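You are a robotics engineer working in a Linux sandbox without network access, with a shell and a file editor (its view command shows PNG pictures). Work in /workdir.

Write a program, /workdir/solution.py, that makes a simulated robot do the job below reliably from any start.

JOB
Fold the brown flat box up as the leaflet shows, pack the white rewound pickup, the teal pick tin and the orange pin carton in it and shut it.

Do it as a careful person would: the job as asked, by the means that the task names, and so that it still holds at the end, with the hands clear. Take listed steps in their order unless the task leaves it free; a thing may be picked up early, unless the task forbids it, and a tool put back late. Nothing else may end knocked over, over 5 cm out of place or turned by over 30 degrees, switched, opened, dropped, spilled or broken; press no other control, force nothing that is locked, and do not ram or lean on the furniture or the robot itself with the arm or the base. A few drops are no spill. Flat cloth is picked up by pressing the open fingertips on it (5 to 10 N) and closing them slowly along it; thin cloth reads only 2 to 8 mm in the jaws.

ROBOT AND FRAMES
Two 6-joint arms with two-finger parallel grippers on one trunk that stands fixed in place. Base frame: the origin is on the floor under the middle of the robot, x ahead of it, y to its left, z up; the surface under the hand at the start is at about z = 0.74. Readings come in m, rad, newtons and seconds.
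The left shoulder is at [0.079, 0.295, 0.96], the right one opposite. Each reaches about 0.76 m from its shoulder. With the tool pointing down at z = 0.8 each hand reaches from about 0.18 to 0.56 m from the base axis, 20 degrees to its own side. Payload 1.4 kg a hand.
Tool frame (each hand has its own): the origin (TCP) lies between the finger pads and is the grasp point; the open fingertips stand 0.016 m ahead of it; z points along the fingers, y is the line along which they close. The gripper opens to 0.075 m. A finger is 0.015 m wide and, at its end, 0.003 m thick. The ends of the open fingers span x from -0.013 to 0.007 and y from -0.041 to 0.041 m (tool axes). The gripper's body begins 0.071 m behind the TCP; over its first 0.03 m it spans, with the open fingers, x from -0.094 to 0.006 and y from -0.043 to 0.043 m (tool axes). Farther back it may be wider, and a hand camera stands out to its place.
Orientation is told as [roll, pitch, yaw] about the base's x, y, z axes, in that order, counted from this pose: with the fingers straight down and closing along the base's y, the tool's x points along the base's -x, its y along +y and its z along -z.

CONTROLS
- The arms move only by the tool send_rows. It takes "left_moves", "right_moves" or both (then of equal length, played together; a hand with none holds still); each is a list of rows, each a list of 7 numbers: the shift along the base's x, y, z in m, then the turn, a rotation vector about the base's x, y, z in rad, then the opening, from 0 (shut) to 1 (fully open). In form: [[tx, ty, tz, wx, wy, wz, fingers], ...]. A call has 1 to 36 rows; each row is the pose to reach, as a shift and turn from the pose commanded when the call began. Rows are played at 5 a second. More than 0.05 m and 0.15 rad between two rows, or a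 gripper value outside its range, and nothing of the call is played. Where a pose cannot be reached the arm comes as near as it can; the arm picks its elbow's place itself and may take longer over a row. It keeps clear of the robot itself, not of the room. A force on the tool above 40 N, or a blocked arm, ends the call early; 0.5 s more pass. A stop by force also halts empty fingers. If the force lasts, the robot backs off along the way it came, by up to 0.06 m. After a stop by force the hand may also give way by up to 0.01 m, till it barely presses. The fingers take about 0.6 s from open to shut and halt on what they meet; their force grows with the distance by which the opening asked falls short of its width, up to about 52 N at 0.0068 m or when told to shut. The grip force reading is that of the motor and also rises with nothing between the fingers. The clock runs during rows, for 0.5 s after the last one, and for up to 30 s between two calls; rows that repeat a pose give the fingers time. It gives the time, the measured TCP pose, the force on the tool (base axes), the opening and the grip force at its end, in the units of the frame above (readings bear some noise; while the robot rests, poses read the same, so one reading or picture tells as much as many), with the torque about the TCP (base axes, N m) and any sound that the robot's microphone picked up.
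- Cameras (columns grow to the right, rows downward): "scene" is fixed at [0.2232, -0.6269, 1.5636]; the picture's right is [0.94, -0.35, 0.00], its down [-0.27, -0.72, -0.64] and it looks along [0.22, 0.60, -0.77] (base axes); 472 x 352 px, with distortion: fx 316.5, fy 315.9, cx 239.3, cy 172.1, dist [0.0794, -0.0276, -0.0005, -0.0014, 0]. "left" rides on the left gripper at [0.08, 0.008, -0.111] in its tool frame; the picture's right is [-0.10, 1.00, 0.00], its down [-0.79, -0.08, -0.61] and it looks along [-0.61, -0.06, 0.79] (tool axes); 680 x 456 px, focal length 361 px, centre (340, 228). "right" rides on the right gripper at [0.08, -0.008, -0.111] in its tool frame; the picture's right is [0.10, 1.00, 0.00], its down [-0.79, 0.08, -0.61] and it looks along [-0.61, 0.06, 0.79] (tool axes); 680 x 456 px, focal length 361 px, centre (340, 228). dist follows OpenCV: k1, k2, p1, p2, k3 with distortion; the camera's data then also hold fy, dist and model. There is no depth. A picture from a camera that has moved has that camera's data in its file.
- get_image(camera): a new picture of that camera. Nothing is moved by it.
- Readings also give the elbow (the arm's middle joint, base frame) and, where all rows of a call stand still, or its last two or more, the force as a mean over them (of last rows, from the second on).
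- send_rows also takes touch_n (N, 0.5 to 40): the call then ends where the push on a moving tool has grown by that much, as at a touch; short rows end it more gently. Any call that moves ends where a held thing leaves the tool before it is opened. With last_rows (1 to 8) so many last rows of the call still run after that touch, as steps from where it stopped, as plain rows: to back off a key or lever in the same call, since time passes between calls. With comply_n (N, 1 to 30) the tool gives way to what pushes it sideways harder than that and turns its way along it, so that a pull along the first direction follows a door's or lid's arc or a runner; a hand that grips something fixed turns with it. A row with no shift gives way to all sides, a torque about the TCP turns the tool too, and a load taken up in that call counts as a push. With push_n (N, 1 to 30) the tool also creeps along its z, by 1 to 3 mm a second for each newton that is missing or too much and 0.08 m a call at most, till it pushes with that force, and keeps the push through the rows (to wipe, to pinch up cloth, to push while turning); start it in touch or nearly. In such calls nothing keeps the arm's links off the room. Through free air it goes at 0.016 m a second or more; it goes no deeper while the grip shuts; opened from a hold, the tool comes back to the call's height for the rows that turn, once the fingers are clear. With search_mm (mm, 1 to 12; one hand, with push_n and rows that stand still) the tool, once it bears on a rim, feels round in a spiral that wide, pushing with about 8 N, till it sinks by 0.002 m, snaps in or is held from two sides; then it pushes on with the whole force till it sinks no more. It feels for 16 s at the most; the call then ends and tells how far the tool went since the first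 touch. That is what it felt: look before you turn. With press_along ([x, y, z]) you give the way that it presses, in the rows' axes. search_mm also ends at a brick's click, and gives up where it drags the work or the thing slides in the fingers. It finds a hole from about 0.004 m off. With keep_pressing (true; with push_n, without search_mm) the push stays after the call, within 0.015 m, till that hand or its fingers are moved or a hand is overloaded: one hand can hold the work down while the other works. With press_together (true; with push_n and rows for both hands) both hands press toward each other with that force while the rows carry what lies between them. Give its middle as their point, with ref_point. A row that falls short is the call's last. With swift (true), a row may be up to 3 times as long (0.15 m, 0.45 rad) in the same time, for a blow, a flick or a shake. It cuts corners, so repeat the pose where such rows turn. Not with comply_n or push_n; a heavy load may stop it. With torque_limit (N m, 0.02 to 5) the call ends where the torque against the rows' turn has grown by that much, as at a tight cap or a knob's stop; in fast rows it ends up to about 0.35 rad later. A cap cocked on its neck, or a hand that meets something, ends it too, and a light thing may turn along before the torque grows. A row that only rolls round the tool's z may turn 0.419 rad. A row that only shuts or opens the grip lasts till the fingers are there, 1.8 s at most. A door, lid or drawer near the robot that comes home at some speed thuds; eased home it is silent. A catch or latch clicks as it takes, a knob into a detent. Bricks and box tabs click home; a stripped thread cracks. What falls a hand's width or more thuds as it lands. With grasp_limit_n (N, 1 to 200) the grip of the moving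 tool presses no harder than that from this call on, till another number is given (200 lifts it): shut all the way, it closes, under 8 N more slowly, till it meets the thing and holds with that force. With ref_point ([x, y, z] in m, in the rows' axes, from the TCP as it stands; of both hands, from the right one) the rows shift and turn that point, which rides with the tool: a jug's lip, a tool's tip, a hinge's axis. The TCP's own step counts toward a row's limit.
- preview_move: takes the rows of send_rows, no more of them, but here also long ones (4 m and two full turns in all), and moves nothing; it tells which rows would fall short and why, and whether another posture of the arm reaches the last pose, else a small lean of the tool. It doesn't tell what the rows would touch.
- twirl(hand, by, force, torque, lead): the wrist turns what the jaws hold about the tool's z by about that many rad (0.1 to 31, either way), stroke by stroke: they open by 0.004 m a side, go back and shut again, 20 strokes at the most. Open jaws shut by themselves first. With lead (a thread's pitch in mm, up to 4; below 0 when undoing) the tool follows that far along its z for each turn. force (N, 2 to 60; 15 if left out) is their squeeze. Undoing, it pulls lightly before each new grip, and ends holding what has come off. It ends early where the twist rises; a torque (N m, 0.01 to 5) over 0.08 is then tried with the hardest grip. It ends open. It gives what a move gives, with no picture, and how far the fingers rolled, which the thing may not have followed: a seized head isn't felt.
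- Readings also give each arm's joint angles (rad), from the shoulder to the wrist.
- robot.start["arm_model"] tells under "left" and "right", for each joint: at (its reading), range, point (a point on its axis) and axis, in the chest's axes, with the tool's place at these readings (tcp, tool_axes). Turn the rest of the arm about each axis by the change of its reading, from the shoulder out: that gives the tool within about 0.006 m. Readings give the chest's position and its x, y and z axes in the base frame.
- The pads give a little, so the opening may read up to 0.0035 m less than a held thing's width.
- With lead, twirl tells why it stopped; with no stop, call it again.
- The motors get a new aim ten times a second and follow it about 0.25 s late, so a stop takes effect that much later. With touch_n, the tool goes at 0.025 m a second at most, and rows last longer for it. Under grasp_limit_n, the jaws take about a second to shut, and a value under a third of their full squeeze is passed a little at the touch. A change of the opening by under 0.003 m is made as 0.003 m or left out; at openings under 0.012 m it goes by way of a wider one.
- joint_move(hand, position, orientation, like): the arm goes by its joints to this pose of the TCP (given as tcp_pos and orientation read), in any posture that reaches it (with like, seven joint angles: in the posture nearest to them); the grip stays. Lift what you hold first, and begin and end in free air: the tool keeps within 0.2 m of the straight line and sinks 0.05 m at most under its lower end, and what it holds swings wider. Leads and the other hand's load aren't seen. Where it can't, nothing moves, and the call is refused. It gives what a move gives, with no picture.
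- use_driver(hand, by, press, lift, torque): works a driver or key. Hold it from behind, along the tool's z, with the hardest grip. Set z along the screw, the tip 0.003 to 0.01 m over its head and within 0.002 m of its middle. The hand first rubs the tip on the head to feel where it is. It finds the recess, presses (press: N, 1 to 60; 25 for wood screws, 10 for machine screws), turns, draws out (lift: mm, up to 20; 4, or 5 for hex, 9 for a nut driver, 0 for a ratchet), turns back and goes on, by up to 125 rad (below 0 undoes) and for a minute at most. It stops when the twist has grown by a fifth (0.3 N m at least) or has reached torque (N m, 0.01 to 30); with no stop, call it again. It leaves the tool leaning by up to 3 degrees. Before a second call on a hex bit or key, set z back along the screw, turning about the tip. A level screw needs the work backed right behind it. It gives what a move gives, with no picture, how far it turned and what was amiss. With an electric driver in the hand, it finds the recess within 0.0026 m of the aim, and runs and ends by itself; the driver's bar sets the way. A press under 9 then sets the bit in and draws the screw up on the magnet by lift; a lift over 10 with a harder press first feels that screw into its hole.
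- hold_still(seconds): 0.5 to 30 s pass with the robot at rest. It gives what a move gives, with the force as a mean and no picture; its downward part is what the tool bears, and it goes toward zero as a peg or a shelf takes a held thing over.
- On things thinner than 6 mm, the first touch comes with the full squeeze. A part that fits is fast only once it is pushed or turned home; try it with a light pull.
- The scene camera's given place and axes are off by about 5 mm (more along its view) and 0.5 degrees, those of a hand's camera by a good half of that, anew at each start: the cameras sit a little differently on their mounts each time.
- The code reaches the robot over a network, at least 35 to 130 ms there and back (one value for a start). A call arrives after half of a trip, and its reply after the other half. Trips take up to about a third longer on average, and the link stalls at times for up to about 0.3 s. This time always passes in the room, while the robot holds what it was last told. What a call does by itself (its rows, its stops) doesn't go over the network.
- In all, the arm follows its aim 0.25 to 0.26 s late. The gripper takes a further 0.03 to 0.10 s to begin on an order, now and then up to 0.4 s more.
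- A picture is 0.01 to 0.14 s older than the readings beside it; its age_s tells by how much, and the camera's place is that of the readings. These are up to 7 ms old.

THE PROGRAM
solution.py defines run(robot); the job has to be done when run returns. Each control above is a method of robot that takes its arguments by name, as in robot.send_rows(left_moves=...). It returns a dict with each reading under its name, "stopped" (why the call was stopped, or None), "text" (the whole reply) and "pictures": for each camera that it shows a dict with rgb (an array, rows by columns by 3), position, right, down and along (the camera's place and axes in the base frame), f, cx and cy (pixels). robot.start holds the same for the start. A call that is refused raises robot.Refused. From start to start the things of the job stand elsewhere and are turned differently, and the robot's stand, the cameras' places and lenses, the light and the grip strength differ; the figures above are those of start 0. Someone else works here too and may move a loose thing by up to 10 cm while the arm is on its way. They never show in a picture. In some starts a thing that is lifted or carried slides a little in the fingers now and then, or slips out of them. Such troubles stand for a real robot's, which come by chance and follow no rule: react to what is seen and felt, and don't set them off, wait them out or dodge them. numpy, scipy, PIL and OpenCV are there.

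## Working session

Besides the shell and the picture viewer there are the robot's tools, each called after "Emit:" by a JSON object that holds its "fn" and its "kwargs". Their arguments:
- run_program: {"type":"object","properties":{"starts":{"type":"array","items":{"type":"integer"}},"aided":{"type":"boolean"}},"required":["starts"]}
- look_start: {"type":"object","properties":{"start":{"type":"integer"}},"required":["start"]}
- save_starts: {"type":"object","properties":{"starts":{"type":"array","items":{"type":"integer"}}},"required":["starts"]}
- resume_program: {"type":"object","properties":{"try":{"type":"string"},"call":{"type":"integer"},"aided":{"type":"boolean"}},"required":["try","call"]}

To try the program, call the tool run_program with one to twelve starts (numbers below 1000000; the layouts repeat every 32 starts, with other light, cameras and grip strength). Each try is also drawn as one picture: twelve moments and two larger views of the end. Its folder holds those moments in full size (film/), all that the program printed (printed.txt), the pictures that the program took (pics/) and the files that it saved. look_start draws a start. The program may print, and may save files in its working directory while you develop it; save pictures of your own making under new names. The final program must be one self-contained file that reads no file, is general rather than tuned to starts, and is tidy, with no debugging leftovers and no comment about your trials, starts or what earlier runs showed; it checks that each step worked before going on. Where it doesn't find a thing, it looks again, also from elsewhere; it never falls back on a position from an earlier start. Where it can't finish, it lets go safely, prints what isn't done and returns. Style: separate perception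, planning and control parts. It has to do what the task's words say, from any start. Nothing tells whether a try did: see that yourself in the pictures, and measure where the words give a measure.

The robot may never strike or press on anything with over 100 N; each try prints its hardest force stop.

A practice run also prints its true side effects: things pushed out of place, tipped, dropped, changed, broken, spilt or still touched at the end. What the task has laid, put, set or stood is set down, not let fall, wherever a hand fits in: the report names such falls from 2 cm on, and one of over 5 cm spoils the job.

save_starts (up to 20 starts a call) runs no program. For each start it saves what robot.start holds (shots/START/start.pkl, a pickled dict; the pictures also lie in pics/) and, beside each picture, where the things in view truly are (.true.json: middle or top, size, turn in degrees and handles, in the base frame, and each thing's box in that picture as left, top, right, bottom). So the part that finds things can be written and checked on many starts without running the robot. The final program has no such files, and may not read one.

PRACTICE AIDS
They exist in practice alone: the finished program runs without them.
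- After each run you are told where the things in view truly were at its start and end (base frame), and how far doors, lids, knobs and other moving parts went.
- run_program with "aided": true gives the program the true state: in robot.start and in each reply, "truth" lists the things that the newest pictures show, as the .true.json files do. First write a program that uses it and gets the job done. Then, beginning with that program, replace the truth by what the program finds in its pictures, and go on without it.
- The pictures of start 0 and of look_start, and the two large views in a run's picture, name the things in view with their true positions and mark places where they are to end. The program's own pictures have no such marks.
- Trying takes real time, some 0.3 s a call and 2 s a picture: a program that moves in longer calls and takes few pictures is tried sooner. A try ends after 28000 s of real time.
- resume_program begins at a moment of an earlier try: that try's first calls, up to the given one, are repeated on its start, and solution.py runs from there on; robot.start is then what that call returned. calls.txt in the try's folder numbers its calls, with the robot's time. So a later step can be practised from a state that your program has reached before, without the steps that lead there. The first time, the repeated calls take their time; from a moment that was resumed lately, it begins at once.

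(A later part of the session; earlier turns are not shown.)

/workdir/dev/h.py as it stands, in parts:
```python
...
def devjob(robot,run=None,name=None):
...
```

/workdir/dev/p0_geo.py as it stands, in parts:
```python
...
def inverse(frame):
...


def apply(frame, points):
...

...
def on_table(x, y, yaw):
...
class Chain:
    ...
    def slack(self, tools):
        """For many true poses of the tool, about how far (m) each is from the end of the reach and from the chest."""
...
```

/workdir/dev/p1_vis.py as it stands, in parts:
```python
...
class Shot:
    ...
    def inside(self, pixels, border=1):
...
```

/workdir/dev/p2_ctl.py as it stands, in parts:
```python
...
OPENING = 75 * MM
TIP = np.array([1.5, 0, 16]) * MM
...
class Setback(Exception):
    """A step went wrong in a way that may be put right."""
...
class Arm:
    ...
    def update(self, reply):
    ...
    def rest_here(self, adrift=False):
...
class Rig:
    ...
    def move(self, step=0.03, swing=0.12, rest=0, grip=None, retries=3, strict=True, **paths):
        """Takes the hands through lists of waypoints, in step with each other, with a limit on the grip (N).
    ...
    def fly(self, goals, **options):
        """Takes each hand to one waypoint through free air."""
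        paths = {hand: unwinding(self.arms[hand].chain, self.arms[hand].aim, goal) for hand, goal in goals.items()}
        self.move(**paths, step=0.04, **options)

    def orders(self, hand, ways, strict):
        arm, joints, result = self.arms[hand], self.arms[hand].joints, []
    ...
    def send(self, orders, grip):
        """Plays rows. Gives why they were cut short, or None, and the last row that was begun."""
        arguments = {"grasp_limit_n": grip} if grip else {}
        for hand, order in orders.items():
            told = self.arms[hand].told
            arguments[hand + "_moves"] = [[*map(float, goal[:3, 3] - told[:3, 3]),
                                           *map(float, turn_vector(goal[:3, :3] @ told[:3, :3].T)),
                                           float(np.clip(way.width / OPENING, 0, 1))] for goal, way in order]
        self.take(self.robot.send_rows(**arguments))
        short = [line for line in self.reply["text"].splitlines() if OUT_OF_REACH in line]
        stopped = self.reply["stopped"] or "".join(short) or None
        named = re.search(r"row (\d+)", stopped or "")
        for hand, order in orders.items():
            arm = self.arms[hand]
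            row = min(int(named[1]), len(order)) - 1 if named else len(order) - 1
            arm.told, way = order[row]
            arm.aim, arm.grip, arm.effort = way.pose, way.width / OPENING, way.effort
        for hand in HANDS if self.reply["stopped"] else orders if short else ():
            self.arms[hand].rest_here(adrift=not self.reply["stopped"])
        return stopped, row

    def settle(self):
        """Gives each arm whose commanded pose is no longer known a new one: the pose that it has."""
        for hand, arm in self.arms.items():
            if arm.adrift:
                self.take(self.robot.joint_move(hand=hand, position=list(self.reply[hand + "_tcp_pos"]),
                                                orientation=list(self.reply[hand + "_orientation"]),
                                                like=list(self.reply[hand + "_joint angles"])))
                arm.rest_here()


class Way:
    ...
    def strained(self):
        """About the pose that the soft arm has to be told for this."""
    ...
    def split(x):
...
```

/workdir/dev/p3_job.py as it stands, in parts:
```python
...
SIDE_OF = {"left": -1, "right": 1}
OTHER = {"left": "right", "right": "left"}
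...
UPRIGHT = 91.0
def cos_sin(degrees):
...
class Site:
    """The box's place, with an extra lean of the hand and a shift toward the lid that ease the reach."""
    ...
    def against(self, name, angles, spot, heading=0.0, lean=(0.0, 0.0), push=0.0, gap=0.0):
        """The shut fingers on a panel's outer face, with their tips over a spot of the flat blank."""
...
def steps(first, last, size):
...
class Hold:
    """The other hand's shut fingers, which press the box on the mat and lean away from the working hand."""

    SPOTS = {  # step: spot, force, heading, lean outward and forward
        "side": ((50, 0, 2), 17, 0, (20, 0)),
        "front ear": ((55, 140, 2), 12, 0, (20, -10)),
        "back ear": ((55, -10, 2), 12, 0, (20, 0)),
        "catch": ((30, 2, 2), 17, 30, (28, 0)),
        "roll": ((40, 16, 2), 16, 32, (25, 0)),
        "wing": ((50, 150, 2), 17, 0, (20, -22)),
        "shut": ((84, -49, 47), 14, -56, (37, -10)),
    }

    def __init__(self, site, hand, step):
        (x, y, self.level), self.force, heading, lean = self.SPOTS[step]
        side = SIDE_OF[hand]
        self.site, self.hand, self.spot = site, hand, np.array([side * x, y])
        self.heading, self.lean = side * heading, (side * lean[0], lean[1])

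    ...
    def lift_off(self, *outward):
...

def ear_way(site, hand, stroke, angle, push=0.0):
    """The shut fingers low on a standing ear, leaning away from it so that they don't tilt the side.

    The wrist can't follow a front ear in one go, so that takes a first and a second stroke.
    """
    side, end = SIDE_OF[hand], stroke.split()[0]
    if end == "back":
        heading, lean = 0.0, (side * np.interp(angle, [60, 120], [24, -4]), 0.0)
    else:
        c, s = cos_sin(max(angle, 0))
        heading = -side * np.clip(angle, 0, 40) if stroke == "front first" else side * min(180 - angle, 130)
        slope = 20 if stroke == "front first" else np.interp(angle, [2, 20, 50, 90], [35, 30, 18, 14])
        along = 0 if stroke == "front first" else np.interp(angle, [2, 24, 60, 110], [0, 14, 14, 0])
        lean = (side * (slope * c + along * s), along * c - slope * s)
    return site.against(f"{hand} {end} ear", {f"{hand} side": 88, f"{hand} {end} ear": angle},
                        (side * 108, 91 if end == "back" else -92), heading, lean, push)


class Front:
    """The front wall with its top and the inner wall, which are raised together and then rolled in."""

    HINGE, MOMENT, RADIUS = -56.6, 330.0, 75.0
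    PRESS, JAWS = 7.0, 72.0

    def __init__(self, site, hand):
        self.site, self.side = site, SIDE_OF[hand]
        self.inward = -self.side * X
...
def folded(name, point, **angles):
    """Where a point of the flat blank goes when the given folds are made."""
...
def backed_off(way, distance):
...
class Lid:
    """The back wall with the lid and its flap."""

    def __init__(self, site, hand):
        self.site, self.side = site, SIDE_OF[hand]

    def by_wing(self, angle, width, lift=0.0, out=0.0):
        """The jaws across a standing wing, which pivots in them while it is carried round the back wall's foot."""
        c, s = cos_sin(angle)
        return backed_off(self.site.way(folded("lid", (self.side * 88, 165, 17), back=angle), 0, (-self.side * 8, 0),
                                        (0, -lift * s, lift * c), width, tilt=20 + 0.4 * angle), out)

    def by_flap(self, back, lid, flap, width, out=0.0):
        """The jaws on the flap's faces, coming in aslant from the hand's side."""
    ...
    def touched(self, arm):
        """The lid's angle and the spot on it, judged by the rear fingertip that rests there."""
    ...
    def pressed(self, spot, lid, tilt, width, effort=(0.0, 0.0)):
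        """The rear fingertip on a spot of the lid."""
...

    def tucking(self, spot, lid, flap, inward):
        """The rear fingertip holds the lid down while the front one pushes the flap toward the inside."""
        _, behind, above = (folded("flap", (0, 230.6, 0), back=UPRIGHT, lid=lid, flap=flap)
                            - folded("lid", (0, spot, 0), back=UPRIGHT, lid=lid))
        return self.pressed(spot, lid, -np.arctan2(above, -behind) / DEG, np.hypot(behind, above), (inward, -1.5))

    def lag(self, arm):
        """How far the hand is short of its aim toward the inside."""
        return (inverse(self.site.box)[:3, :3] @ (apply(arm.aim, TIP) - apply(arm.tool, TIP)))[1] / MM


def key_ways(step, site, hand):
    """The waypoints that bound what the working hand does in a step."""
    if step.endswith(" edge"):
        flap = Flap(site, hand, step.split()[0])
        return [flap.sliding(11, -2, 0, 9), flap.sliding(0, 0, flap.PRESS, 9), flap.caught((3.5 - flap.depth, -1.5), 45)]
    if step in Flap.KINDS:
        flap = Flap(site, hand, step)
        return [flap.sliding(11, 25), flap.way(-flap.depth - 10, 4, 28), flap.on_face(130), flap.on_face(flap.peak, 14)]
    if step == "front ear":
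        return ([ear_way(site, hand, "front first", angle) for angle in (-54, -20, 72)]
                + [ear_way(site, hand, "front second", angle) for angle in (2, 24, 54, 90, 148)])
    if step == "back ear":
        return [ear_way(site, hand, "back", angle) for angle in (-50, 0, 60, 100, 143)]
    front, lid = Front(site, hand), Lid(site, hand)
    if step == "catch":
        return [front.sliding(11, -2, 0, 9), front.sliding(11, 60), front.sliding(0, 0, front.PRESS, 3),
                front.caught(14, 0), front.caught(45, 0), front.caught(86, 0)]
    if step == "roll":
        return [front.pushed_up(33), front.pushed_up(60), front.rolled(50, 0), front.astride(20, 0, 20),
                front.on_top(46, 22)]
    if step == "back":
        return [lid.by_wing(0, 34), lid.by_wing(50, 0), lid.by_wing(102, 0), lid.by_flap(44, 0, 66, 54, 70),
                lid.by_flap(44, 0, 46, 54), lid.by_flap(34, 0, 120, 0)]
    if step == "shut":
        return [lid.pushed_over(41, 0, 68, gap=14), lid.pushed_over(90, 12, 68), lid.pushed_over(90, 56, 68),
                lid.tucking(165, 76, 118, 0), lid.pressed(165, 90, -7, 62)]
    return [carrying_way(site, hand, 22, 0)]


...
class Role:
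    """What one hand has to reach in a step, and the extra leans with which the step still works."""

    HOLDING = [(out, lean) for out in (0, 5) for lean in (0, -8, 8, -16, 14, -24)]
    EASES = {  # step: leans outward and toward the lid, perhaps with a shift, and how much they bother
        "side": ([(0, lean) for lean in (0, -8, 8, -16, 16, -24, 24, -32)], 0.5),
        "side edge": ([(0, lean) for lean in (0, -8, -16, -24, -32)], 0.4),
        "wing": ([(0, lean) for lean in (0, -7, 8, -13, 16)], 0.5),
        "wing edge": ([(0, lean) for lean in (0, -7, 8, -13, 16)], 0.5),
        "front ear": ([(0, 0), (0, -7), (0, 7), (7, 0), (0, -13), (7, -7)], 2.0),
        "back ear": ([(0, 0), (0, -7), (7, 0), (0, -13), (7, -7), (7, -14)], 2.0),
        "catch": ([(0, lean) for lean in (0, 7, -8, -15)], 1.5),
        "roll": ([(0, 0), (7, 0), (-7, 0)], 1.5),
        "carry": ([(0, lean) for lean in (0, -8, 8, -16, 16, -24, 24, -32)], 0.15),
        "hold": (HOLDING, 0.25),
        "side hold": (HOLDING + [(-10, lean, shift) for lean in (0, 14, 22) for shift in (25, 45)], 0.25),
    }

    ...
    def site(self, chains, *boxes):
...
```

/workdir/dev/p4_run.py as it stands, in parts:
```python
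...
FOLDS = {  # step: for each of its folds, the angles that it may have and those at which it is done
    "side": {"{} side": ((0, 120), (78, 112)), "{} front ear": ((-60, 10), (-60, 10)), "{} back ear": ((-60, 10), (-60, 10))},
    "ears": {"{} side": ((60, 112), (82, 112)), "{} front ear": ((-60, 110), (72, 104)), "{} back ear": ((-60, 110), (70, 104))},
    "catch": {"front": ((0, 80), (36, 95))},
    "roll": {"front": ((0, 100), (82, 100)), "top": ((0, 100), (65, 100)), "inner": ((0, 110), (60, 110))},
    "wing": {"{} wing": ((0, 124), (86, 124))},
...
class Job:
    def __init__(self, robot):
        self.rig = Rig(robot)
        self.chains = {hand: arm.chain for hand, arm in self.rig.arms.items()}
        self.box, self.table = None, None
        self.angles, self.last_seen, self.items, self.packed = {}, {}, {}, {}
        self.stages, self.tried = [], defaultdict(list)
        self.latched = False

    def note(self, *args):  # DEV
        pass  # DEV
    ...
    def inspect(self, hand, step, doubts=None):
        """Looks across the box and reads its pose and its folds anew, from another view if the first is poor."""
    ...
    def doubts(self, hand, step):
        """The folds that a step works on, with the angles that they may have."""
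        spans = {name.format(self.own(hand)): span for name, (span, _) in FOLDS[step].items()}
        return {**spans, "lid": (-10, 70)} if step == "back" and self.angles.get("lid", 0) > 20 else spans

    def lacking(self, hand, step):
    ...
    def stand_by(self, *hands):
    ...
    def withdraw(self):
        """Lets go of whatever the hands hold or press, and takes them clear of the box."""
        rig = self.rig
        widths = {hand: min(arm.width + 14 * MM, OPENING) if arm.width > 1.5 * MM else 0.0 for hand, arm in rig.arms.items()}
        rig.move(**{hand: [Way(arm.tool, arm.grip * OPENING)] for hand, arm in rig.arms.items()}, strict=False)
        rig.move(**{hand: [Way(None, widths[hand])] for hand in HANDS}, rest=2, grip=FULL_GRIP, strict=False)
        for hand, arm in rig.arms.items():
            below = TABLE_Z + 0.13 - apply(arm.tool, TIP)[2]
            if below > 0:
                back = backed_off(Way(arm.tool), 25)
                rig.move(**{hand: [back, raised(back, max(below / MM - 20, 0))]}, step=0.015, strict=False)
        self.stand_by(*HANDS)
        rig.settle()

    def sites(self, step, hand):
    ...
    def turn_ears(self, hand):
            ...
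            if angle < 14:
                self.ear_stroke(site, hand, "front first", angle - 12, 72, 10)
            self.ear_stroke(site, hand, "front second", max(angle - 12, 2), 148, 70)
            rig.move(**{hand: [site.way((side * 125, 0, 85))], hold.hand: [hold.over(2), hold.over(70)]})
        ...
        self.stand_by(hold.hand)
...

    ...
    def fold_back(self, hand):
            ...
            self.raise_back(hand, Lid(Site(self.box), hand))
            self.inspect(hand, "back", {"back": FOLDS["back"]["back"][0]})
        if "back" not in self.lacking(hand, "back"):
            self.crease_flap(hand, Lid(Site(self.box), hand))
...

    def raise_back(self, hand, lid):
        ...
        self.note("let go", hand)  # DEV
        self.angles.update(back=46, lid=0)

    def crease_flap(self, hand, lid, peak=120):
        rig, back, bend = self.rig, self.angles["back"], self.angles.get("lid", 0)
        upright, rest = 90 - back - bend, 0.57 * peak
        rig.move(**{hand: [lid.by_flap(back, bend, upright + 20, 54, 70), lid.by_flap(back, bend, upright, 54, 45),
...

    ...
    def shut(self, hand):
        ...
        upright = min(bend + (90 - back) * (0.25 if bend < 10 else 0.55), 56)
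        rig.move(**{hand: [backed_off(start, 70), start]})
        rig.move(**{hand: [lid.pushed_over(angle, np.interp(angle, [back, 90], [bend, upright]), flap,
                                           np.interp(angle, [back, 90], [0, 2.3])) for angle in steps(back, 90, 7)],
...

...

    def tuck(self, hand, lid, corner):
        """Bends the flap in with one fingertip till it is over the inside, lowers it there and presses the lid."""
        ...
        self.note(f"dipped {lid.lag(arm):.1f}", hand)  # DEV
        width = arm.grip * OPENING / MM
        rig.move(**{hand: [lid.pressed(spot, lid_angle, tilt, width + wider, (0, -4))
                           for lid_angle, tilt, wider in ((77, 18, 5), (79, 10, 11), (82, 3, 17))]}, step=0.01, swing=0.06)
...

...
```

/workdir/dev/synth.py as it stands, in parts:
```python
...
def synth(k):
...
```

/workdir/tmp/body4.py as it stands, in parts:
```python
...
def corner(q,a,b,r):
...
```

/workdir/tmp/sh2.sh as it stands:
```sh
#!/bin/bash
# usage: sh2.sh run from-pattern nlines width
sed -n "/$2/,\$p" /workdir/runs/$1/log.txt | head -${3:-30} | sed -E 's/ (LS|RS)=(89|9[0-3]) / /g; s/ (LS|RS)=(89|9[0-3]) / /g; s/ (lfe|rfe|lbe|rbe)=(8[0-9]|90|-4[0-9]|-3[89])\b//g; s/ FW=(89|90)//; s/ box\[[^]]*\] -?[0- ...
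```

```bash
cd /workdir; cp -r dev dev_bak6
python3 - <<'E'
import re
p='dev/p2_ctl.py'; s=open(p).read()
s=s.replace("""        self.move(**paths, step=0.04, **options)
""","""        self.move(**paths, step=0.04, **options)
        self.settle(*goals)
""")
s=s.replace("""            self.arms[hand].rest_here(adrift=not self.reply["stopped"])
""","""            self.arms[hand].rest_here(adrift=True)
""")
s=s.replace('''    def settle(self):
        """Gives each arm whose commanded pose is no longer known a new one: the pose that it has."""
        for hand, arm in self.arms.items():
            if arm.adrift:
''','''    def settle(self, *hands):
        """After a stop an arm's commanded pose is known only roughly. In free air it gets a new one: the pose that it has."""
        for hand, arm in self.arms.items():
            if arm.adrift and hand in hands:
''')
open(p,'w').write(s)
p='dev/p4_run.py'; s=open(p).read()
s=s.replace("""        self.stand_by(*HANDS)
        rig.settle()
""","""        self.stand_by(*HANDS)
""")
s=s.replace("        rig.settle()\n","        rig.settle(hand)\n")
old=s[s.index("    def tuck(self"):s.index("        width = arm.grip * OPENING / MM\n")]
new='''    def dip_flap(self, hand, lid, angle, spot):
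        """Bends the flap in with one fingertip till it is over the inside, and lowers it there.

        Where it comes down on the front wall instead, it is raised again and pushed harder.
        """
        rig, arm = self.rig, self.rig.arms[hand]
        rest, inward = self.angles["flap"], 1.5
        rig.move(**{hand: [lid.tucking(spot, angle, flap, np.interp(flap, [rest, 118], [-1.4, inward]))
                           for flap in steps(rest - 4, 118, 7)]}, step=0.01, grip=20)
        for allowed in (2, 0, -2):
            for lid_angle in (angle,) * 4 + (64, 68, 72):
                lag = lid.lag(arm)[1] - min(allowed, 0)
                self.note(f"bent {lid.lag(arm).round(1)} {inward:.1f}", hand)  # DEV
                if lid_angle != angle or lag > 2:
                    inward = np.clip(inward + (0.35 if lid_angle == angle else 0.2) * lag, -2, 8)
                    rig.move(**{hand: [lid.tucking(spot, lid_angle, 118, inward)]})
            self.note(f"dipped {lid.lag(arm).round(1)} {inward:.1f}", hand)  # DEV
            if lid.lag(arm)[2] > -4.5:
                return inward
            rig.move(**{hand: [lid.tucking(spot, angle, 118, inward)]}, step=0.01)
        raise Setback("the flap comes down on the front wall")

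    def tuck(self, hand, lid, corner):
        """Gets the flap into the box, draws the front finger out from behind it and presses the lid."""
        rig, arm = self.rig, self.rig.arms[hand]
        angle, spot = lid.touched(arm)
        inward = min(self.dip_flap(hand, lid, angle, spot), 1.5)
        rig.move(**{hand: [lid.tucking(spot, 72, 118, inward)]})
        rig.move(**{corner.hand: corner.lift_off(10, 50)})
        self.note(f"left {lid.lag(arm).round(1)}", hand)  # DEV
        rig.move(**{hand: [lid.tucking(spot, 76, 118, inward)]})
        self.note(f"low {lid.lag(arm).round(1)}", hand)  # DEV
'''
s=s.replace(old,new)
s=s.replace('''            self.inspect(hand, "back", {"back": FOLDS["back"]["back"][0]})
''','''            self.inspect(hand, "back", self.doubts(hand, "back"))
''')
s=s.replace('''        return {**spans, "lid": (-10, 70)} if step == "back" and self.angles.get("lid", 0) > 20 else spans
''','''        return {**spans, "lid": (-10, 70)} if step == "back" and self.lid_creased else spans
''')
s=s.replace("""        self.latched = False

""","""        self.latched = self.lid_creased = False

""",1)
s=s.replace("""        rig.move(**{hand: [backed_off(start, 70), start]})
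""","""        self.lid_creased = True
        rig.move(**{hand: [backed_off(start, 70), start]})
""")
s=s.replace("        self.angles.update(back=46, lid=0)\n","        self.angles.update(back=46, lid=22 * self.lid_creased)\n")
open(p,'w').write(s)
p='dev/p3_job.py'; s=open(p).read()
s=s.replace('''        """How far the hand is short of its aim toward the inside."""
        return (inverse(self.site.box)[:3, :3] @ (apply(arm.aim, TIP) - apply(arm.tool, TIP)))[1] / MM''','''        """The way from the fingertips to their aim."""
        return (apply(arm.aim, TIP) - apply(arm.tool, TIP)) @ self.site.box[:3, :3] / MM''')
s=s.replace('"shut": ((84, -49, 47), 14','"shut": ((86, -49, 47), 14')
old=s[s.index("def ear_way("):s.index("class Front:")]
new='''def ear_way(site, hand, stroke, angle, push=0.0):
    """The shut fingers low on a standing ear, leaning away from it so that they don't tilt the side.

    The wrist can't follow a front ear in one go, so that takes a first and a second stroke. Its site's lean toward the
    lid is turned into one along the ear, which keeps the hand off the robot's chest just as well.
    """
    side, end, extra = SIDE_OF[hand], stroke.split()[0], max(site.ease[1], 0)
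    if stroke == "back":
        heading, lean = 0.0, (side * np.interp(angle, [60, 120], [24, -4]), 0.0)
    elif stroke == "front first":
        c, s = cos_sin(np.clip(angle, 0, 40))
        heading, lean = -side * np.clip(angle, 0, 40), (side * 20 * c, -20 * s - extra)
    else:
        c, s = cos_sin(angle)
        slope = np.interp(angle, [2, 20, 50, 90], [35, 30, 18, 14])
        along = np.interp(angle, [2, 24, 40, 70, 110], np.array([0, 14, 14, 11, 0]) + extra * np.array([0.5, 0.5, 1, 1, 0]))
        heading, lean = side * min(180 - angle, 130), (side * (slope * c + along * s), along * c - slope * s - extra)
    return site.against(f"{hand} {end} ear", {f"{hand} side": 88, f"{hand} {end} ear": angle},
                        (side * 108, 91 if end == "back" else -92), heading, lean, push)


'''
s=s.replace(old,new)
s=s.replace('"front ear": ([(0, 0), (0, -7), (0, 7), (7, 0), (0, -13), (7, -7)], 2.0)','"front ear": ([(0, 0), (0, -7), (0, 8), (7, 0), (0, -13), (7, -7), (0, 16)], 1.5)')
s=s.replace('for angle in (-54, -20, 72)]','for angle in (-54, -20, 20, 66)]').replace('for angle in (2, 24, 54, 90, 148)]','for angle in (4, 14, 24, 40, 54, 90, 148)]')
open(p,'w').write(s)
p='dev/p4_run.py'; s=open(p).read()
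s=s.replace('"front first", angle - 12, 72, 10)','"front first", angle - 12, 66, 10)').replace('max(angle - 12, 2), 148, 70)','max(angle - 12, 4), 148, 70)')
open(p,'w').write(s)
E
cat > tmp/ear3.py <<'E'
import sys; sys.path.insert(0,'/workdir/dev')
from synth import *
lay,B=synth(20); ch=lay.chains['left']
for place in ((.35,.1,-84),(.352,.06,-90),(.33,.06,-90),(.303,.04,-100),(.303,.04,-90),(.31,.0,-100)):
    b=on_table(place[0],place[1],place[2]*DEG); print(place)
    for e in (0,8,16):
        P=np.array([w.strained() for w in key_ways('front ear',Site(np.eye(4),(0,e,0)),'left')]); print('  ',e,(ch.slack(b@P)*1000).round())
E
OMP_NUM_THREADS=1 python3 tmp/ear3.py; grep -n "settle" dev/*.py
```

```text
(0.35, 0.1, -84)
   0 [10.  5.  4.  8. -5. -2.  3.  2.  7. 47. 51.]
   8 [10.  5.  4.  8.  2.  4.  9. 12. 14. 47. 51.]
   16 [10.  5.  4.  8.  8. 11. 15. 21. 20. 46. 51.]
(0.352, 0.06, -90)
   0 [22. 11.  6. 11.  9. 10. 15. 12. 15. 51. 60.]
   8 [22. 11.  6. 11. 16. 17. 21. 22. 23. 51. 60.]
   16 [22. 11.  6. 11. 11. 17. 20. 24. 31. 51. 60.]
(0.33, 0.06, -90)
   0 [  9.   4.   4.   5. -13. -11.  -6.  -9.  -6.  29.  42.]
   8 [ 9.  4.  4.  5. -6. -4. -0.  1.  2. 29. 42.]
   16 [ 9.  4.  4.  5.  2.  3.  6. 12. 10. 30. 42.]
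(0.303, 0.04, -100)
   0 [ 12.   4.   4.   5. -16. -15. -13. -19. -19.   8.  34.]
   8 [12.  4.  4.  5. -9. -8. -6. -7. -9.  9. 34.]
   16 [ 12.   4.   4.   5. -11.  -4.  -0.   4.   0.  11.  34.]
(0.303, 0.04, -90)
   0 [  3.   3.  -7.   3. -37. -34. -30. -33. -31.   3.  23.]
   8 [  3.   3.  -7.   3. -30. -28. -25. -23. -23.   3.  23.]
   16 [  3.   3.  -7.   3. -23. -22. -19. -14. -16.   4.  23.]
(0.31, 0.0, -100)
   0 [ 16.   6.   4.   5.  -9.  -9.  -6. -13. -13.  15.  39.]
   8 [16.  6.  4.  5. -2. -2.  1. -1. -3. 16. 39.]
   16 [16.  6.  4.  5.  5.  5.  7. 11.  7. 17. 39.]
dev/fake.py:10:    def settle(s): pass
dev/p2_ctl.py:175:        self.settle(*goals)
dev/p2_ctl.py:207:    def settle(self, *hands):
dev/p4_run.py:550:        rig.settle(hand)
```

```bash
cd /workdir; sed -i 's/def settle(s): pass/def settle(s,*h): pass/' dev/fake.py; cat > solution.py <<'E'
import sys; sys.path.insert(0,'/workdir/dev')
from h import *
import p4_run
from p3_job import *

@main
def run(robot):
    t=robot.start['time']; j=devjob(robot,'084_start51' if t<700 else '084_start47','over'); hand='left'
    lid=Lid(Site(j.box),hand); corner=Hold(j.sites('shut',hand)[1],OTHER[hand],'shut')
    j.tuck(hand,lid,corner); j.stand_by(corner.hand); j.angles.update(back=88,lid=94); j.inspect(hand,'shut',j.doubts(hand,'shut'))
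    j.note('end'); print('DONE')
E
cp solution.py tmp/sol_tuck.py
```

```text
(no output)
```

Emit:
{"fn": "resume_program", "kwargs": {"try": "084_start51", "call": 240, "aided": true}}

```text
start 51: the program ran to its end; ended at 698 s after 16 calls; force stops 0; side effects: none; picture: runs/085_start51/film.png
truly, at the start (base frame, m): brown flat box middle [0.434, 0.029, 0.741], turned -86.0 degrees; white rewound pickup middle [0.322, 0.26, 0.749], turned 179.0 degrees; brown flat box inside top [0.436, 0.029, 0.743], turned -86.0 degrees; teal pick tin middle [0.456, -0.211, 0.748], turned 92.0 degrees; orange pin carton middle [0.561, -0.158, 0.748], turned 1.0 degrees; brown flat box left front ear middle [0.346, 0.141, 0.741], turned to -0.0 degrees (shut 90.0, open 0.0); brown flat box left side middle [0.426, 0.147, 0.741], turned to 0.0 degrees (shut 90.0, open 0.0); black amplifier knob middle [0.35, -0.48, 0.749], turned -105.0 degrees; black amplifier knob middle [0.35, -0.42, 0.749], turned -130.0 degrees; brown flat box left back ear middle [0.504, 0.152, 0.741], turned to 0.0 degrees (shut 90.0, open 0.0); brown flat box front wall middle [0.356, 0.023, 0.741], turned to -0.0 degrees (shut 90.0, open 0.0); brown flat box wall top middle [0.331, 0.022, 0.741], turned to -0.0 degrees (shut 90.0, open 0.0); brown flat box inner wall middle [0.307, 0.02, 0.741], turned to -0.0 degrees (shut 90.0, open 0.0); rectifier valve middle [0.408, -0.331, 0.794], turned -55.0 degrees; brown flat box back wall middle [0.512, 0.034, 0.741], turned to -0.0 degrees (shut 90.0, open 0.0); brown flat box left lid wing middle [0.58, 0.146, 0.741], turned to 0.0 degrees (shut 90.0, open 0.0)
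truly, at the end (base frame, m): brown flat box inside top [0.424, 0.022, 0.743], turned -93.0 degrees; brown flat box right side middle [0.417, -0.074, 0.763], turned to 89.6 degrees (shut 90.0, open 0.0); small valve middle [0.408, -0.279, 0.778], turned -90.0 degrees; brown flat box right lid wing middle [0.421, -0.067, 0.766], turned to 100.2 degrees (shut 90.0, open 0.0); small valve middle [0.47, -0.279, 0.778], turned -90.0 degrees; brown flat box left lid wing middle [0.431, 0.113, 0.766], turned to 92.2 degrees (shut 90.0, open 0.0); brown flat box left side middle [0.427, 0.119, 0.763], turned to 89.9 degrees (shut 90.0, open 0.0); rectifier valve middle [0.408, -0.331, 0.794], turned -55.0 degrees; small valve middle [0.532, -0.279, 0.778], turned -90.0 degrees; brown flat box lid middle [0.428, 0.022, 0.781], turned to 94.6 degrees (shut 90.0, open 0.0); brown flat box wall top middle [0.368, 0.025, 0.784], turned to 92.6 degrees (shut 90.0, open 0.0); power valve middle [0.47, -0.331, 0.788], turned -70.0 degrees; valve block middle [0.47, -0.305, 0.749], turned -90.0 degrees; brown flat box inner wall middle [0.372, 0.025, 0.763], turned to 86.4 degrees (shut 90.0, open 0.0); brown flat box lid flap middle [0.376, 0.025, 0.761], turned to 85.3 degrees (shut 90.0, open 0.0); brown flat box front wall middle [0.365, 0.025, 0.763], turned to 89.3 degrees (shut 90.0, open 0.0)
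truly, parts that move: brown flat box left front ear turns from 90 (shut) to 0 (open) degrees: -0 at the start, -75 to 148.9 on the way, 89.5 at the end; brown flat box left side turns from 90 (shut) to 0 (open) degrees: 0 at the start, 0 to 159.6 on the way, 89.9 at the end; brown flat box left back ear turns from 90 (shut) to 0 (open) degrees: 0 at the start, -74.9 to 147 on the way, 89.5 at the end; brown flat box front wall turns from 90 (shut) to 0 (open) degrees: -0 at the start, -1.1 to 90.6 on the way, 89.3 at the end; brown flat box wall top turns from 90 (shut) to 0 (open) degrees: -0 at the start, -0 to 98.3 on the way, 92.6 at the end; brown flat box inner wall turns from 90 (shut) to 0 (open) degrees: -0 at the start, -0 to 110.6 on the way, 86.4 at the end; brown flat box back wall turns from 90 (shut) to 0 (open) degrees: -0 at the start, -9.3 to 90.6 on the way, 89.1 at the end; brown flat box left lid wing turns from 90 (shut) to 0 (open) degrees: 0 at the start, 0 to 172 on the way, 92.2 at the end
DONE
```

```bash
cd /workdir; tmp/sh2.sh 085_start51 '.' 30 150 | sed -E 's/ (top|IW|lw|rw|rbe|lbe|lfe|FW)=[0-9/]+//g'
```

```text
  eases shut [([0.0,0.0,0.0],np.float64(0.0)),([0.0,0.0,0.0],np.float64(0.0))]
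[241] 672s bent [2.3 6.6 2.8] 1.5: lid=73 flap=91 |l [-14.3,-21.2,73.3] P[0.8,3.3,-1.9] w40
[242] 673s bent [3.  4.1 1.6] 3.8: lid=72 flap=93 |l [-15.0,-18.7,74.6] P[1.1,4.9,-2.3] w40
[243] 674s bent [ 2.5 -3.  -0.6] 5.2: lid=71 flap=95 |l [-14.5,-11.6,76.8] P[1.8,5.2,-3.3] w40
[243] 674s bent [ 2.5 -3.  -0.6] 5.2: lid=71 flap=95 |l [-14.5,-11.6,76.8] P[1.8,5.2,-3.3] w40
[243] 674s bent [ 2.5 -3.  -0.6] 5.2: lid=71 flap=95 |l [-14.5,-11.6,76.8] P[1.8,5.2,-3.3] w40
[244] 675s bent [ 2.3 -2.2  0.5] 4.6: lid=78 flap=96 |l [-14.3,-16.1,65.5] P[1.0,4.7,-1.6] w40
[245] 676s bent [ 2.2 -1.1  0.9] 4.2: lid=82 flap=94 |l [-14.2,-18.5,60.0] P[1.3,4.7,-1.9] w40
[246] 677s dipped [ 2.2 -1.3 -0.2] 4.0: lid=84 flap=93 |l [-14.2,-19.2,55.7] P[1.2,5.2,-2.3] w40
[248] 680s left [0.9 0.3 0.1]: BW=86 lid=84 flap=93 |l [-12.9,-20.9,55.4] P[0.9,2.1,-2.8] w40
[249] 681s low [ 0.3 -3.1 -4. ]: BW=86 lid=85 flap=102 |l [-12.3,-18.0,54.1] P[1.8,3.4,-6.3] w40
[250] 684s peeled: BW=86 lid=87 flap=90 |l [-11.8,-28.5,51.0] P[-1.1,-2.7,-0.2] w57
[251] 685s pressed: BW=90 lid=94 flap=86 |l [-13.7,-32.1,45.5] P[-0.3,-1.7,-6.2] w62
[253] 694s shut: lid=95 flap=85 |l [-12.1,-36.6,116.5] P[-0.8,-0.6,3.1] w62
  [256] fit shut l n330 s0.99 d[4.3,-9.6,-0.6] -6.1 BW?=89/89 lid?=88/95/90/90 flap=64/85
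[256] 698s end:
DONE
```

```bash
cd /workdir; python3 - <<'E'
p='dev/p3_job.py'; s=open(p).read()
old=s[s.index("    def tucking(self"):s.index("    def lag(self")]
new='''    def tucking(self, spot, lid, flap, inward, gap=0.0):
        """The rear fingertip holds the lid down while the front finger pushes the flap toward the inside.

        At first its pad is on the flap's end, since a push on the face would only shut the lid. As the lid goes down,
        its tip moves up onto the face.
        """
        beyond = np.interp(lid, [60, 74], [6, -7])
        _, behind, above = (folded("flap", (0, 238.2 + min(beyond, 0), 0), back=UPRIGHT, lid=lid, flap=flap)
                            - folded("lid", (0, spot, 0), back=UPRIGHT, lid=lid))
        apart = np.hypot(behind, above)
        past = np.arcsin(max(beyond, 0) / apart)
        return self.pressed(spot, lid, (past - np.arctan2(above, -behind)) / DEG,
                            min(apart * np.cos(past) + gap, OPENING / MM), (inward, -1.5))

'''
s=s.replace(old,new)
open(p,'w').write(s)
p='dev/p4_run.py'; s=open(p).read()
old=s[s.index("        rest, inward = self.angles[\"flap\"], 1.5\n"):s.index("        for allowed in")]
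new='''        rest, inward = self.angles["flap"], 1.0
        rig.move(**{hand: [lid.tucking(spot, angle, rest, -1.4, 12)]}, step=0.01, swing=0.06, grip=20)
        self.note("ahead", hand)  # DEV
        rig.move(**{hand: [lid.tucking(spot, angle, flap, np.interp(flap, [rest, 118], [-1.4, inward]))
                           for flap in steps(rest, 118, 7)]}, step=0.01)
'''
s=s.replace(old,new)
s=s.replace("-2, 8)\n","-2, 4)\n")
open(p,'w').write(s)
E
```

```text
(no output)
```

Emit:
{"fn": "resume_program", "kwargs": {"try": "084_start51", "call": 240, "aided": true}}

```text
start 51: the program ran to its end; ended at 701 s after 19 calls; force stops 0; side effects: none; picture: runs/086_start51/film.png
truly, at the start (base frame, m): brown flat box middle [0.434, 0.029, 0.741], turned -86.0 degrees; white rewound pickup middle [0.322, 0.26, 0.749], turned 179.0 degrees; brown flat box inside top [0.436, 0.029, 0.743], turned -86.0 degrees; teal pick tin middle [0.456, -0.211, 0.748], turned 92.0 degrees; orange pin carton middle [0.561, -0.158, 0.748], turned 1.0 degrees; brown flat box left front ear middle [0.346, 0.141, 0.741], turned to -0.0 degrees (shut 90.0, open 0.0); brown flat box left side middle [0.426, 0.147, 0.741], turned to 0.0 degrees (shut 90.0, open 0.0); black amplifier knob middle [0.35, -0.48, 0.749], turned -105.0 degrees; black amplifier knob middle [0.35, -0.42, 0.749], turned -130.0 degrees; brown flat box left back ear middle [0.504, 0.152, 0.741], turned to 0.0 degrees (shut 90.0, open 0.0); brown flat box front wall middle [0.356, 0.023, 0.741], turned to -0.0 degrees (shut 90.0, open 0.0); brown flat box wall top middle [0.331, 0.022, 0.741], turned to -0.0 degrees (shut 90.0, open 0.0); brown flat box inner wall middle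 [0.307, 0.02, 0.741], turned to -0.0 degrees (shut 90.0, open 0.0); rectifier valve middle [0.408, -0.331, 0.794], turned -55.0 degrees; brown flat box back wall middle [0.512, 0.034, 0.741], turned to -0.0 degrees (shut 90.0, open 0.0); brown flat box left lid wing middle [0.58, 0.146, 0.741], turned to 0.0 degrees (shut 90.0, open 0.0)
truly, at the end (base frame, m): brown flat box inside top [0.426, 0.026, 0.743], turned -89.0 degrees; small valve middle [0.408, -0.279, 0.778], turned -90.0 degrees; brown flat box right side middle [0.426, -0.071, 0.763], turned to 89.6 degrees (shut 90.0, open 0.0); brown flat box right lid wing middle [0.431, -0.063, 0.768], turned to 100.5 degrees (shut 90.0, open 0.0); brown flat box left lid wing middle [0.427, 0.118, 0.767], turned to 92.2 degrees (shut 90.0, open 0.0); small valve middle [0.47, -0.279, 0.778], turned -90.0 degrees; brown flat box left side middle [0.422, 0.123, 0.763], turned to 89.9 degrees (shut 90.0, open 0.0); brown flat box right front ear middle [0.372, -0.045, 0.763], turned to 89.5 degrees (shut 90.0, open 0.0); brown flat box lid middle [0.431, 0.026, 0.783], turned to 94.6 degrees (shut 90.0, open 0.0); rectifier valve middle [0.408, -0.331, 0.794], turned -55.0 degrees; small valve middle [0.532, -0.279, 0.778], turned -90.0 degrees; brown flat box wall top middle [0.371, 0.025, 0.784], turned to 92.6 degrees (shut 90.0, open 0.0); power valve middle [0.47, -0.331, 0.788], turned -70.0 degrees; valve block middle [0.47, -0.305, 0.749], turned -90.0 degrees; brown flat box lid flap middle [0.379, 0.025, 0.764], turned to 84.9 degrees (shut 90.0, open 0.0); brown flat box inner wall middle [0.374, 0.025, 0.763], turned to 86.5 degrees (shut 90.0, open 0.0)
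truly, parts that move: brown flat box left front ear turns from 90 (shut) to 0 (open) degrees: -0 at the start, -0 to -0 on the way, -0 at the end; brown flat box left side turns from 90 (shut) to 0 (open) degrees: 0 at the start, 0 to 89.9 on the way, 89.9 at the end; brown flat box left back ear turns from 90 (shut) to 0 (open) degrees: 0 at the start, 0 to 89.8 on the way, 89.3 at the end; brown flat box front wall turns from 90 (shut) to 0 (open) degrees: -0 at the start, -0 to 89.3 on the way, 89.3 at the end; brown flat box wall top turns from 90 (shut) to 0 (open) degrees: -0 at the start, -0 to 92.6 on the way, 92.6 at the end; brown flat box inner wall turns from 90 (shut) to 0 (open) degrees: -0 at the start, -0 to 86.5 on the way, 86.5 at the end; brown flat box back wall turns from 90 (shut) to 0 (open) degrees: -0 at the start, -0 to 90.3 on the way, 87.2 at the end; brown flat box left lid wing turns from 90 (shut) to 0 (open) degrees: 0 at the start, 0 to 92.2 on the way, 92.2 at the end
DONE
```

```bash
cd /workdir; tmp/sh2.sh 086_start51 '.' 30 150 | sed -E 's/ (top|IW|lw|rw|rbe|lbe|lfe|FW)=[0-9/]+//g' | uniq
```

```text
  eases shut [([0.0,0.0,0.0],np.float64(0.0)),([0.0,0.0,0.0],np.float64(0.0))]
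[241] 671s ahead: lid=60 flap=61 |l [-10.0,-35.4,78.7] P[-1.1,-1.0,0.0] w75
[242] 673s bent [1.7 7.6 5.8] 1.0: BW=85 lid=76 flap=104 |l [-13.7,-21.1,63.9] P[1.2,4.1,-2.0] w42
[243] 674s bent [2.2 4.5 3.8] 3.6: BW=84 lid=75 flap=107 |l [-14.2,-18.1,65.9] P[1.6,6.0,-2.8] w42
[244] 675s bent [2.2 2.9 2.8] 4.0: BW=84 lid=74 flap=109 |l [-14.2,-16.5,66.9] P[1.0,5.2,-1.8] w42
[245] 676s bent [2.1 2.6 2.5] 4.0: BW=84 lid=74 flap=109 |l [-14.1,-16.1,67.2] P[1.0,5.3,-1.9] w42
[246] 676s bent [2.1 2.6 2.4] 4.0: BW=84 lid=74 flap=109 |l [-14.1,-16.1,67.3] P[1.1,5.4,-2.1] w42
[247] 677s bent [ 1.9 -0.1  0.5] 4.0: BW=85 lid=78 flap=110 |l [-13.9,-17.4,60.8] P[1.5,5.3,-2.5] w42
[248] 678s bent [ 1.6 -1.3 -0.4] 4.0: BW=85 lid=78 flap=108 |l [-13.6,-17.9,58.2] P[1.4,4.3,-3.1] w42
[249] 680s dipped [ 1.6 -2.8 -1.9] 3.7: BW=85 lid=80 flap=111 |l [-13.6,-17.5,56.2] P[1.2,3.7,-3.3] w40
[251] 683s left [ 0.6 -2.  -1.3]: BW=86 lid=80 flap=110 |l [-12.6,-18.3,55.6] P[1.3,1.8,-3.4] w40
[252] 684s low [ 0.1 -1.2 -1.3]: BW=86 lid=83 flap=109 |l [-12.1,-19.8,51.2] P[1.6,3.2,-4.1] w40
[253] 687s peeled: BW=87 lid=88 flap=90 |l [-12.1,-29.3,50.5] P[-0.9,-2.5,-0.2] w58
[254] 688s pressed: BW=90 lid=93 flap=87 |l [-13.9,-32.9,45.9] P[-0.1,-1.7,-6.5] w62
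[256] 697s shut: BW=87 lid=95 flap=85 |l [-12.6,-36.6,116.4] P[-0.1,-0.5,2.3] w62
  [259] fit shut l n329 s0.97 d[0.1,-6.7,-0.5] -1.6 BW?=87/87 lid?=90/95/89 flap=60/85
[259] 701s end: lid=95
DONE
```

```bash
cd /workdir; sed -i 's/beyond = np.interp(lid, \[60, 74\], \[6, -7\])/beyond = np.interp(lid, [60, 75], [13, -7])/' dev/p3_job.py; python3 - <<'E'
p='/workdir/dev/p4_run.py'; s=open(p).read()
s=s.replace('''        self.note("ahead", hand)  # DEV
''','''        self.note(f"ahead {angle:.0f} {spot:.0f} {rest:.0f}", hand)  # DEV
        rig.move(**{hand: [lid.tucking(spot, angle, flap, np.interp(flap, [rest, 118], [-1.4, inward])) for flap in steps(rest, 90, 7)]}, step=0.01); self.note(f"half {lid.lag(arm).round(1)}", hand); rest = 90  # DEV
''')
open(p,'w').write(s)
E
```

```text
(no output)
```

Emit:
{"fn": "resume_program", "kwargs": {"try": "084_start51", "call": 240, "aided": true}}

```text
start 51: the program ran to its end; ended at 693 s after 18 calls; force stops 0; side effects: flat box lid is still touched; flat box flap is still touched; flat box right side is still touched; picture: runs/087_start51/film.png
truly, at the start (base frame, m): brown flat box middle [0.434, 0.029, 0.741], turned -86.0 degrees; white rewound pickup middle [0.322, 0.26, 0.749], turned 179.0 degrees; brown flat box inside top [0.436, 0.029, 0.743], turned -86.0 degrees; teal pick tin middle [0.456, -0.211, 0.748], turned 92.0 degrees; orange pin carton middle [0.561, -0.158, 0.748], turned 1.0 degrees; brown flat box left front ear middle [0.346, 0.141, 0.741], turned to -0.0 degrees (shut 90.0, open 0.0); brown flat box left side middle [0.426, 0.147, 0.741], turned to 0.0 degrees (shut 90.0, open 0.0); black amplifier knob middle [0.35, -0.48, 0.749], turned -105.0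 degrees; black amplifier knob middle [0.35, -0.42, 0.749], turned -130.0 degrees; brown flat box left back ear middle [0.504, 0.152, 0.741], turned to 0.0 degrees (shut 90.0, open 0.0); brown flat box front wall middle [0.356, 0.023, 0.741], turned to -0.0 degrees (shut 90.0, open 0.0); brown flat box wall top middle [0.331, 0.022, 0.741], turned to -0.0 degrees (shut 90.0, open 0.0); brown flat box inner wall middle [0.307, 0.02, 0.741], turned to -0.0 degrees (shut 90.0, open 0.0); rectifier valve middle [0.408, -0.331, 0.794], turned -55.0 degrees; brown flat box back wall middle [0.512, 0.034, 0.741], turned to -0.0 degrees (shut 90.0, open 0.0); brown flat box left lid wing middle [0.58, 0.146, 0.741], turned to 0.0 degrees (shut 90.0, open 0.0)
truly, at the end (base frame, m): brown flat box middle [0.432, 0.026, 0.741], turned -86.0 degrees; white rewound pickup middle [0.432, 0.082, 0.752], turned -176.0 degrees; brown flat box inside top [0.434, 0.026, 0.743], turned -86.0 degrees; teal pick tin middle [0.44, -0.025, 0.751], turned -98.0 degrees; orange pin carton middle [0.437, 0.036, 0.751], turned 4.0 degrees; brown flat box lid middle [0.449, 0.027, 0.818], turned to 48.8 degrees (shut 90.0, open 0.0); brown flat box lid flap middle [0.394, 0.023, 0.845], turned to 63.3 degrees (shut 90.0, open 0.0); brown flat box right front ear middle [0.384, -0.048, 0.763], turned to 89.5 degrees (shut 90.0, open 0.0); brown flat box right lid wing middle [0.443, -0.063, 0.808], turned to 101.4 degrees (shut 90.0, open 0.0); brown flat box wall top middle [0.378, 0.022, 0.784], turned to 92.6 degrees (shut 90.0, open 0.0); brown flat box right side middle [0.439, -0.071, 0.763], turned to 89.3 degrees (shut 90.0, open 0.0); brown flat box inner wall middle [0.382, 0.022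, 0.763], turned to 86.5 degrees (shut 90.0, open 0.0); brown flat box front wall middle [0.375, 0.022, 0.763], turned to 89.3 degrees (shut 90.0, open 0.0); brown flat box left lid wing middle [0.43, 0.117, 0.808], turned to 92.2 degrees (shut 90.0, open 0.0); brown flat box back wall middle [0.488, 0.03, 0.763], turned to 90.6 degrees (shut 90.0, open 0.0); brown flat box left side middle [0.425, 0.122, 0.763], turned to 89.9 degrees (shut 90.0, open 0.0)
truly, parts that move: brown flat box left front ear turns from 90 (shut) to 0 (open) degrees: -0 at the start, -0 to -0 on the way, -0 at the end; brown flat box left side turns from 90 (shut) to 0 (open) degrees: 0 at the start, 0 to 89.9 on the way, 89.9 at the end; brown flat box left back ear turns from 90 (shut) to 0 (open) degrees: 0 at the start, 0 to 88.9 on the way, 88.9 at the end; brown flat box front wall turns from 90 (shut) to 0 (open) degrees: -0 at the start, -0 to 89.3 on the way, 89.3 at the end; brown flat box wall top turns from 90 (shut) to 0 (open) degrees: -0 at the start, -0 to 92.6 on the way, 92.6 at the end; brown flat box inner wall turns from 90 (shut) to 0 (open) degrees: -0 at the start, -0 to 86.5 on the way, 86.5 at the end; brown flat box back wall turns from 90 (shut) to 0 (open) degrees: -0 at the start, -0 to 90.6 on the way, 90.6 at the end; brown flat box left lid wing turns from 90 (shut) to 0 (open) degrees: 0 at the start, 0 to 92.2 on the way, 92.2 at the end
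GIVEUP the flap comes down on the front wall
```

```bash
cd /workdir; tmp/sh2.sh 087_start51 '.' 30 150 | sed -E 's/ (top|IW|lw|rw|rbe|lbe|lfe|FW)=[0-9/]+//g' | uniq
```

```text
  eases shut [([0.0,0.0,0.0],np.float64(0.0)),([0.0,0.0,0.0],np.float64(0.0))]
[241] 671s ahead 56 161 60: lid=61 flap=61 |l [-10.3,-36.1,74.1] P[-0.7,-0.8,-0.3] w75
[242] 673s half [ 0.5 -0.3  0.6]: BW=87 lid=63 flap=91 |l [-12.5,-20.4,68.8] P[-0.3,-0.8,-0.3] w55
[243] 674s bent [-0.5 -2.  -2.2] 1.0: BW=85 lid=62 flap=116 |l [-11.5,-9.0,69.4] P[1.2,1.9,-4.0] w40
[244] 675s bent [-1.7 -6.7 -7.1] 0.6: BW=83 lid=67 flap=115 |l [-10.3,-9.0,66.3] P[0.4,-0.5,-3.8] w41
[245] 676s bent [ -0.7 -10.6  -8.6] -0.7: BW=82 lid=67 flap=116 |l [-11.3,-7.9,64.8] P[1.1,-4.1,-4.2] w41
[246] 678s dipped [ -3.3 -13.1 -11.5] -2.0: BW=82 lid=66 flap=116 |l [-8.7,-7.0,64.8] P[0.7,-5.3,-5.2] w42
   resumed 1
[248] 681s bent [-3.1 -1.9 -1.8] -2.0: BW=89 lid=56 flap=116 |l [-8.9,-9.1,69.1] P[-0.9,-3.6,-1.4] w40
[249] 682s bent [-3.7 -5.7 -6.4] -2.0: BW=88 lid=59 flap=115 |l [-8.3,-10.1,65.6] P[-0.6,-3.9,-3.2] w40
[250] 683s bent [ -3.9 -10.5  -8.7] -2.0: BW=84 lid=63 flap=109 |l [-8.1,-8.0,64.8] P[-1.1,-8.0,-1.3] w43
   resumed 0
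[252] 686s dipped [ -5.8 -16.9 -14.2] -2.0: BW=80 lid=61 flap=94 |l [-6.2,-3.2,67.5] P[-0.4,-8.7,-4.1] w44
[253] 687s bent [-5.8 -5.8 -4.9] -2.0: BW=88 lid=51 flap=98 |l [-6.2,-5.3,72.1] P[-2.2,-6.9,-0.3] w41
[254] 688s bent [-6.1 -8.1 -9.7] -2.0: BW=89 lid=53 flap=97 |l [-5.9,-7.7,69.0] P[-0.6,-3.6,-4.6] w42
[255] 689s bent [ -5.6 -13.7 -12.6] -2.0: BW=85 lid=56 flap=97 |l [-6.4,-4.8,68.8] P[-2.0,-9.2,-2.8] w42
   resumed 0
[257] 692s dipped [ -8.  -17.  -13.8] -2.0: BW=82 lid=58 flap=62 |l [-4.0,-3.1,67.1] P[-3.6,-12.3,1.1] w43
```

```bash
cd /workdir; python3 - <<'E'
p='dev/p3_job.py'; s=open(p).read()
old=s[s.index("    def tucking(self"):s.index("    def lag(self")]
new='''    def tucking(self, spot, lid, flap, inward, lever=28.0):
        """The rear fingertip holds the lid down while the front one pushes the flap in, so far from its crease."""
        _, behind, above = (folded("flap", (0, 202.6 + lever, 0), back=UPRIGHT, lid=lid, flap=flap)
                            - folded("lid", (0, spot, 0), back=UPRIGHT, lid=lid))
        return self.pressed(spot, lid, -np.arctan2(above, -behind) / DEG, min(np.hypot(behind, above), OPENING / MM),
                            (inward, -1.5))

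'''
s=s.replace(old,new)
s=s.replace("lid.tucking(165, 76, 118, 0), lid.pressed","lid.tucking(162, 56, 118, 0, 34), lid.tucking(162, 76, 118, 0), lid.pressed")
s=s.replace("lid.by_flap(34, 0, 120, 0)]","lid.by_flap(34, 0, Lid.FLAP_PEAK, 0)]")
s=s.replace('''    """The back wall with the lid and its flap."""

''','''    """The back wall with the lid and its flap."""

    FLAP_PEAK = 126.0

''')
open(p,'w').write(s)
p='dev/p4_run.py'; s=open(p).read()
old=s[s.index("    def dip_flap(self"):s.index("    def tuck(self")]
new='''    def dip_flap(self, hand, lid, angle, spot):
        """Bends the flap in with one fingertip till it is over the inside, and lowers it there. Gives the push that holds it.

        A fingertip too near the crease lets the flap come down on the front wall; one past its end catches it and jams.
        """
        rig, arm = self.rig, self.rig.arms[hand]
        rest, lever = self.angles["flap"], 34.0
        for _ in range(4):
            inward = 1.5
            bending = [lid.tucking(spot, angle, flap, np.interp(flap, [rest, 118], [-1.4, inward]), lever)
                       for flap in steps(rest - 4, 118, 7)]
            rig.move(**{hand: bending}, step=0.01, grip=20)
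            for lid_angle in (angle, angle, 64, 68, 72):
                self.note(f"bent {lid.lag(arm).round(1)} {inward:.1f}", hand)  # DEV
                inward = np.clip(inward + 0.25 * lid.lag(arm)[1], 0, 4)
                rig.move(**{hand: [lid.tucking(spot, lid_angle, 118, inward, np.interp(lid_angle, [60, 72], [lever, 28]))]})
                if lid.lag(arm)[2] < -6:
                    break
            else:
                return inward
            self.note(f"blocked {lid.lag(arm).round(1)} {inward:.1f}", hand)  # DEV
            lever += -6 if lid_angle < 70 else 4
            rig.move(**{hand: bending[::-1]}, step=0.01)
        raise Setback("the flap doesn't go into the box")

'''
s=s.replace(old,new)
s=s.replace('''        rig.move(**{hand: [lid.tucking(spot, 72, 118, inward)]})
        rig.move(**{corner.hand: corner.lift_off(10, 50)})
        self.note(f"left {lid.lag(arm).round(1)}", hand)  # DEV
        rig.move(**{hand: [lid.tucking(spot, 76, 118, inward)]})
''','''        self.note(f"dipped {lid.lag(arm).round(1)}", hand)  # DEV
        rig.move(**{hand: [lid.tucking(spot, 73, 118, inward)]})
        rig.move(**{corner.hand: corner.lift_off(10, 50)})
        rig.move(**{hand: [lid.tucking(spot, 76, 118, inward)]})
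''')
s=s.replace("def crease_flap(self, hand, lid, peak=120):\n        rig, back, bend = self.rig, self.angles[\"back\"], self.angles.get(\"lid\", 0)\n",
"def crease_flap(self, hand, lid):\n        rig, back, bend, peak = self.rig, self.angles[\"back\"], self.angles.get(\"lid\", 0), lid.FLAP_PEAK\n")
open(p,'w').write(s)
E
grep -n "FLAP_PEAK" dev/*.py
```

```text
dev/p3_job.py:340:    FLAP_PEAK = 126.0
dev/p3_job.py:424:                lid.by_flap(44, 0, 46, 54), lid.by_flap(34, 0, Lid.FLAP_PEAK, 0)]
dev/p4_run.py:461:        rig, back, bend, peak = self.rig, self.angles["back"], self.angles.get("lid", 0), lid.FLAP_PEAK
```

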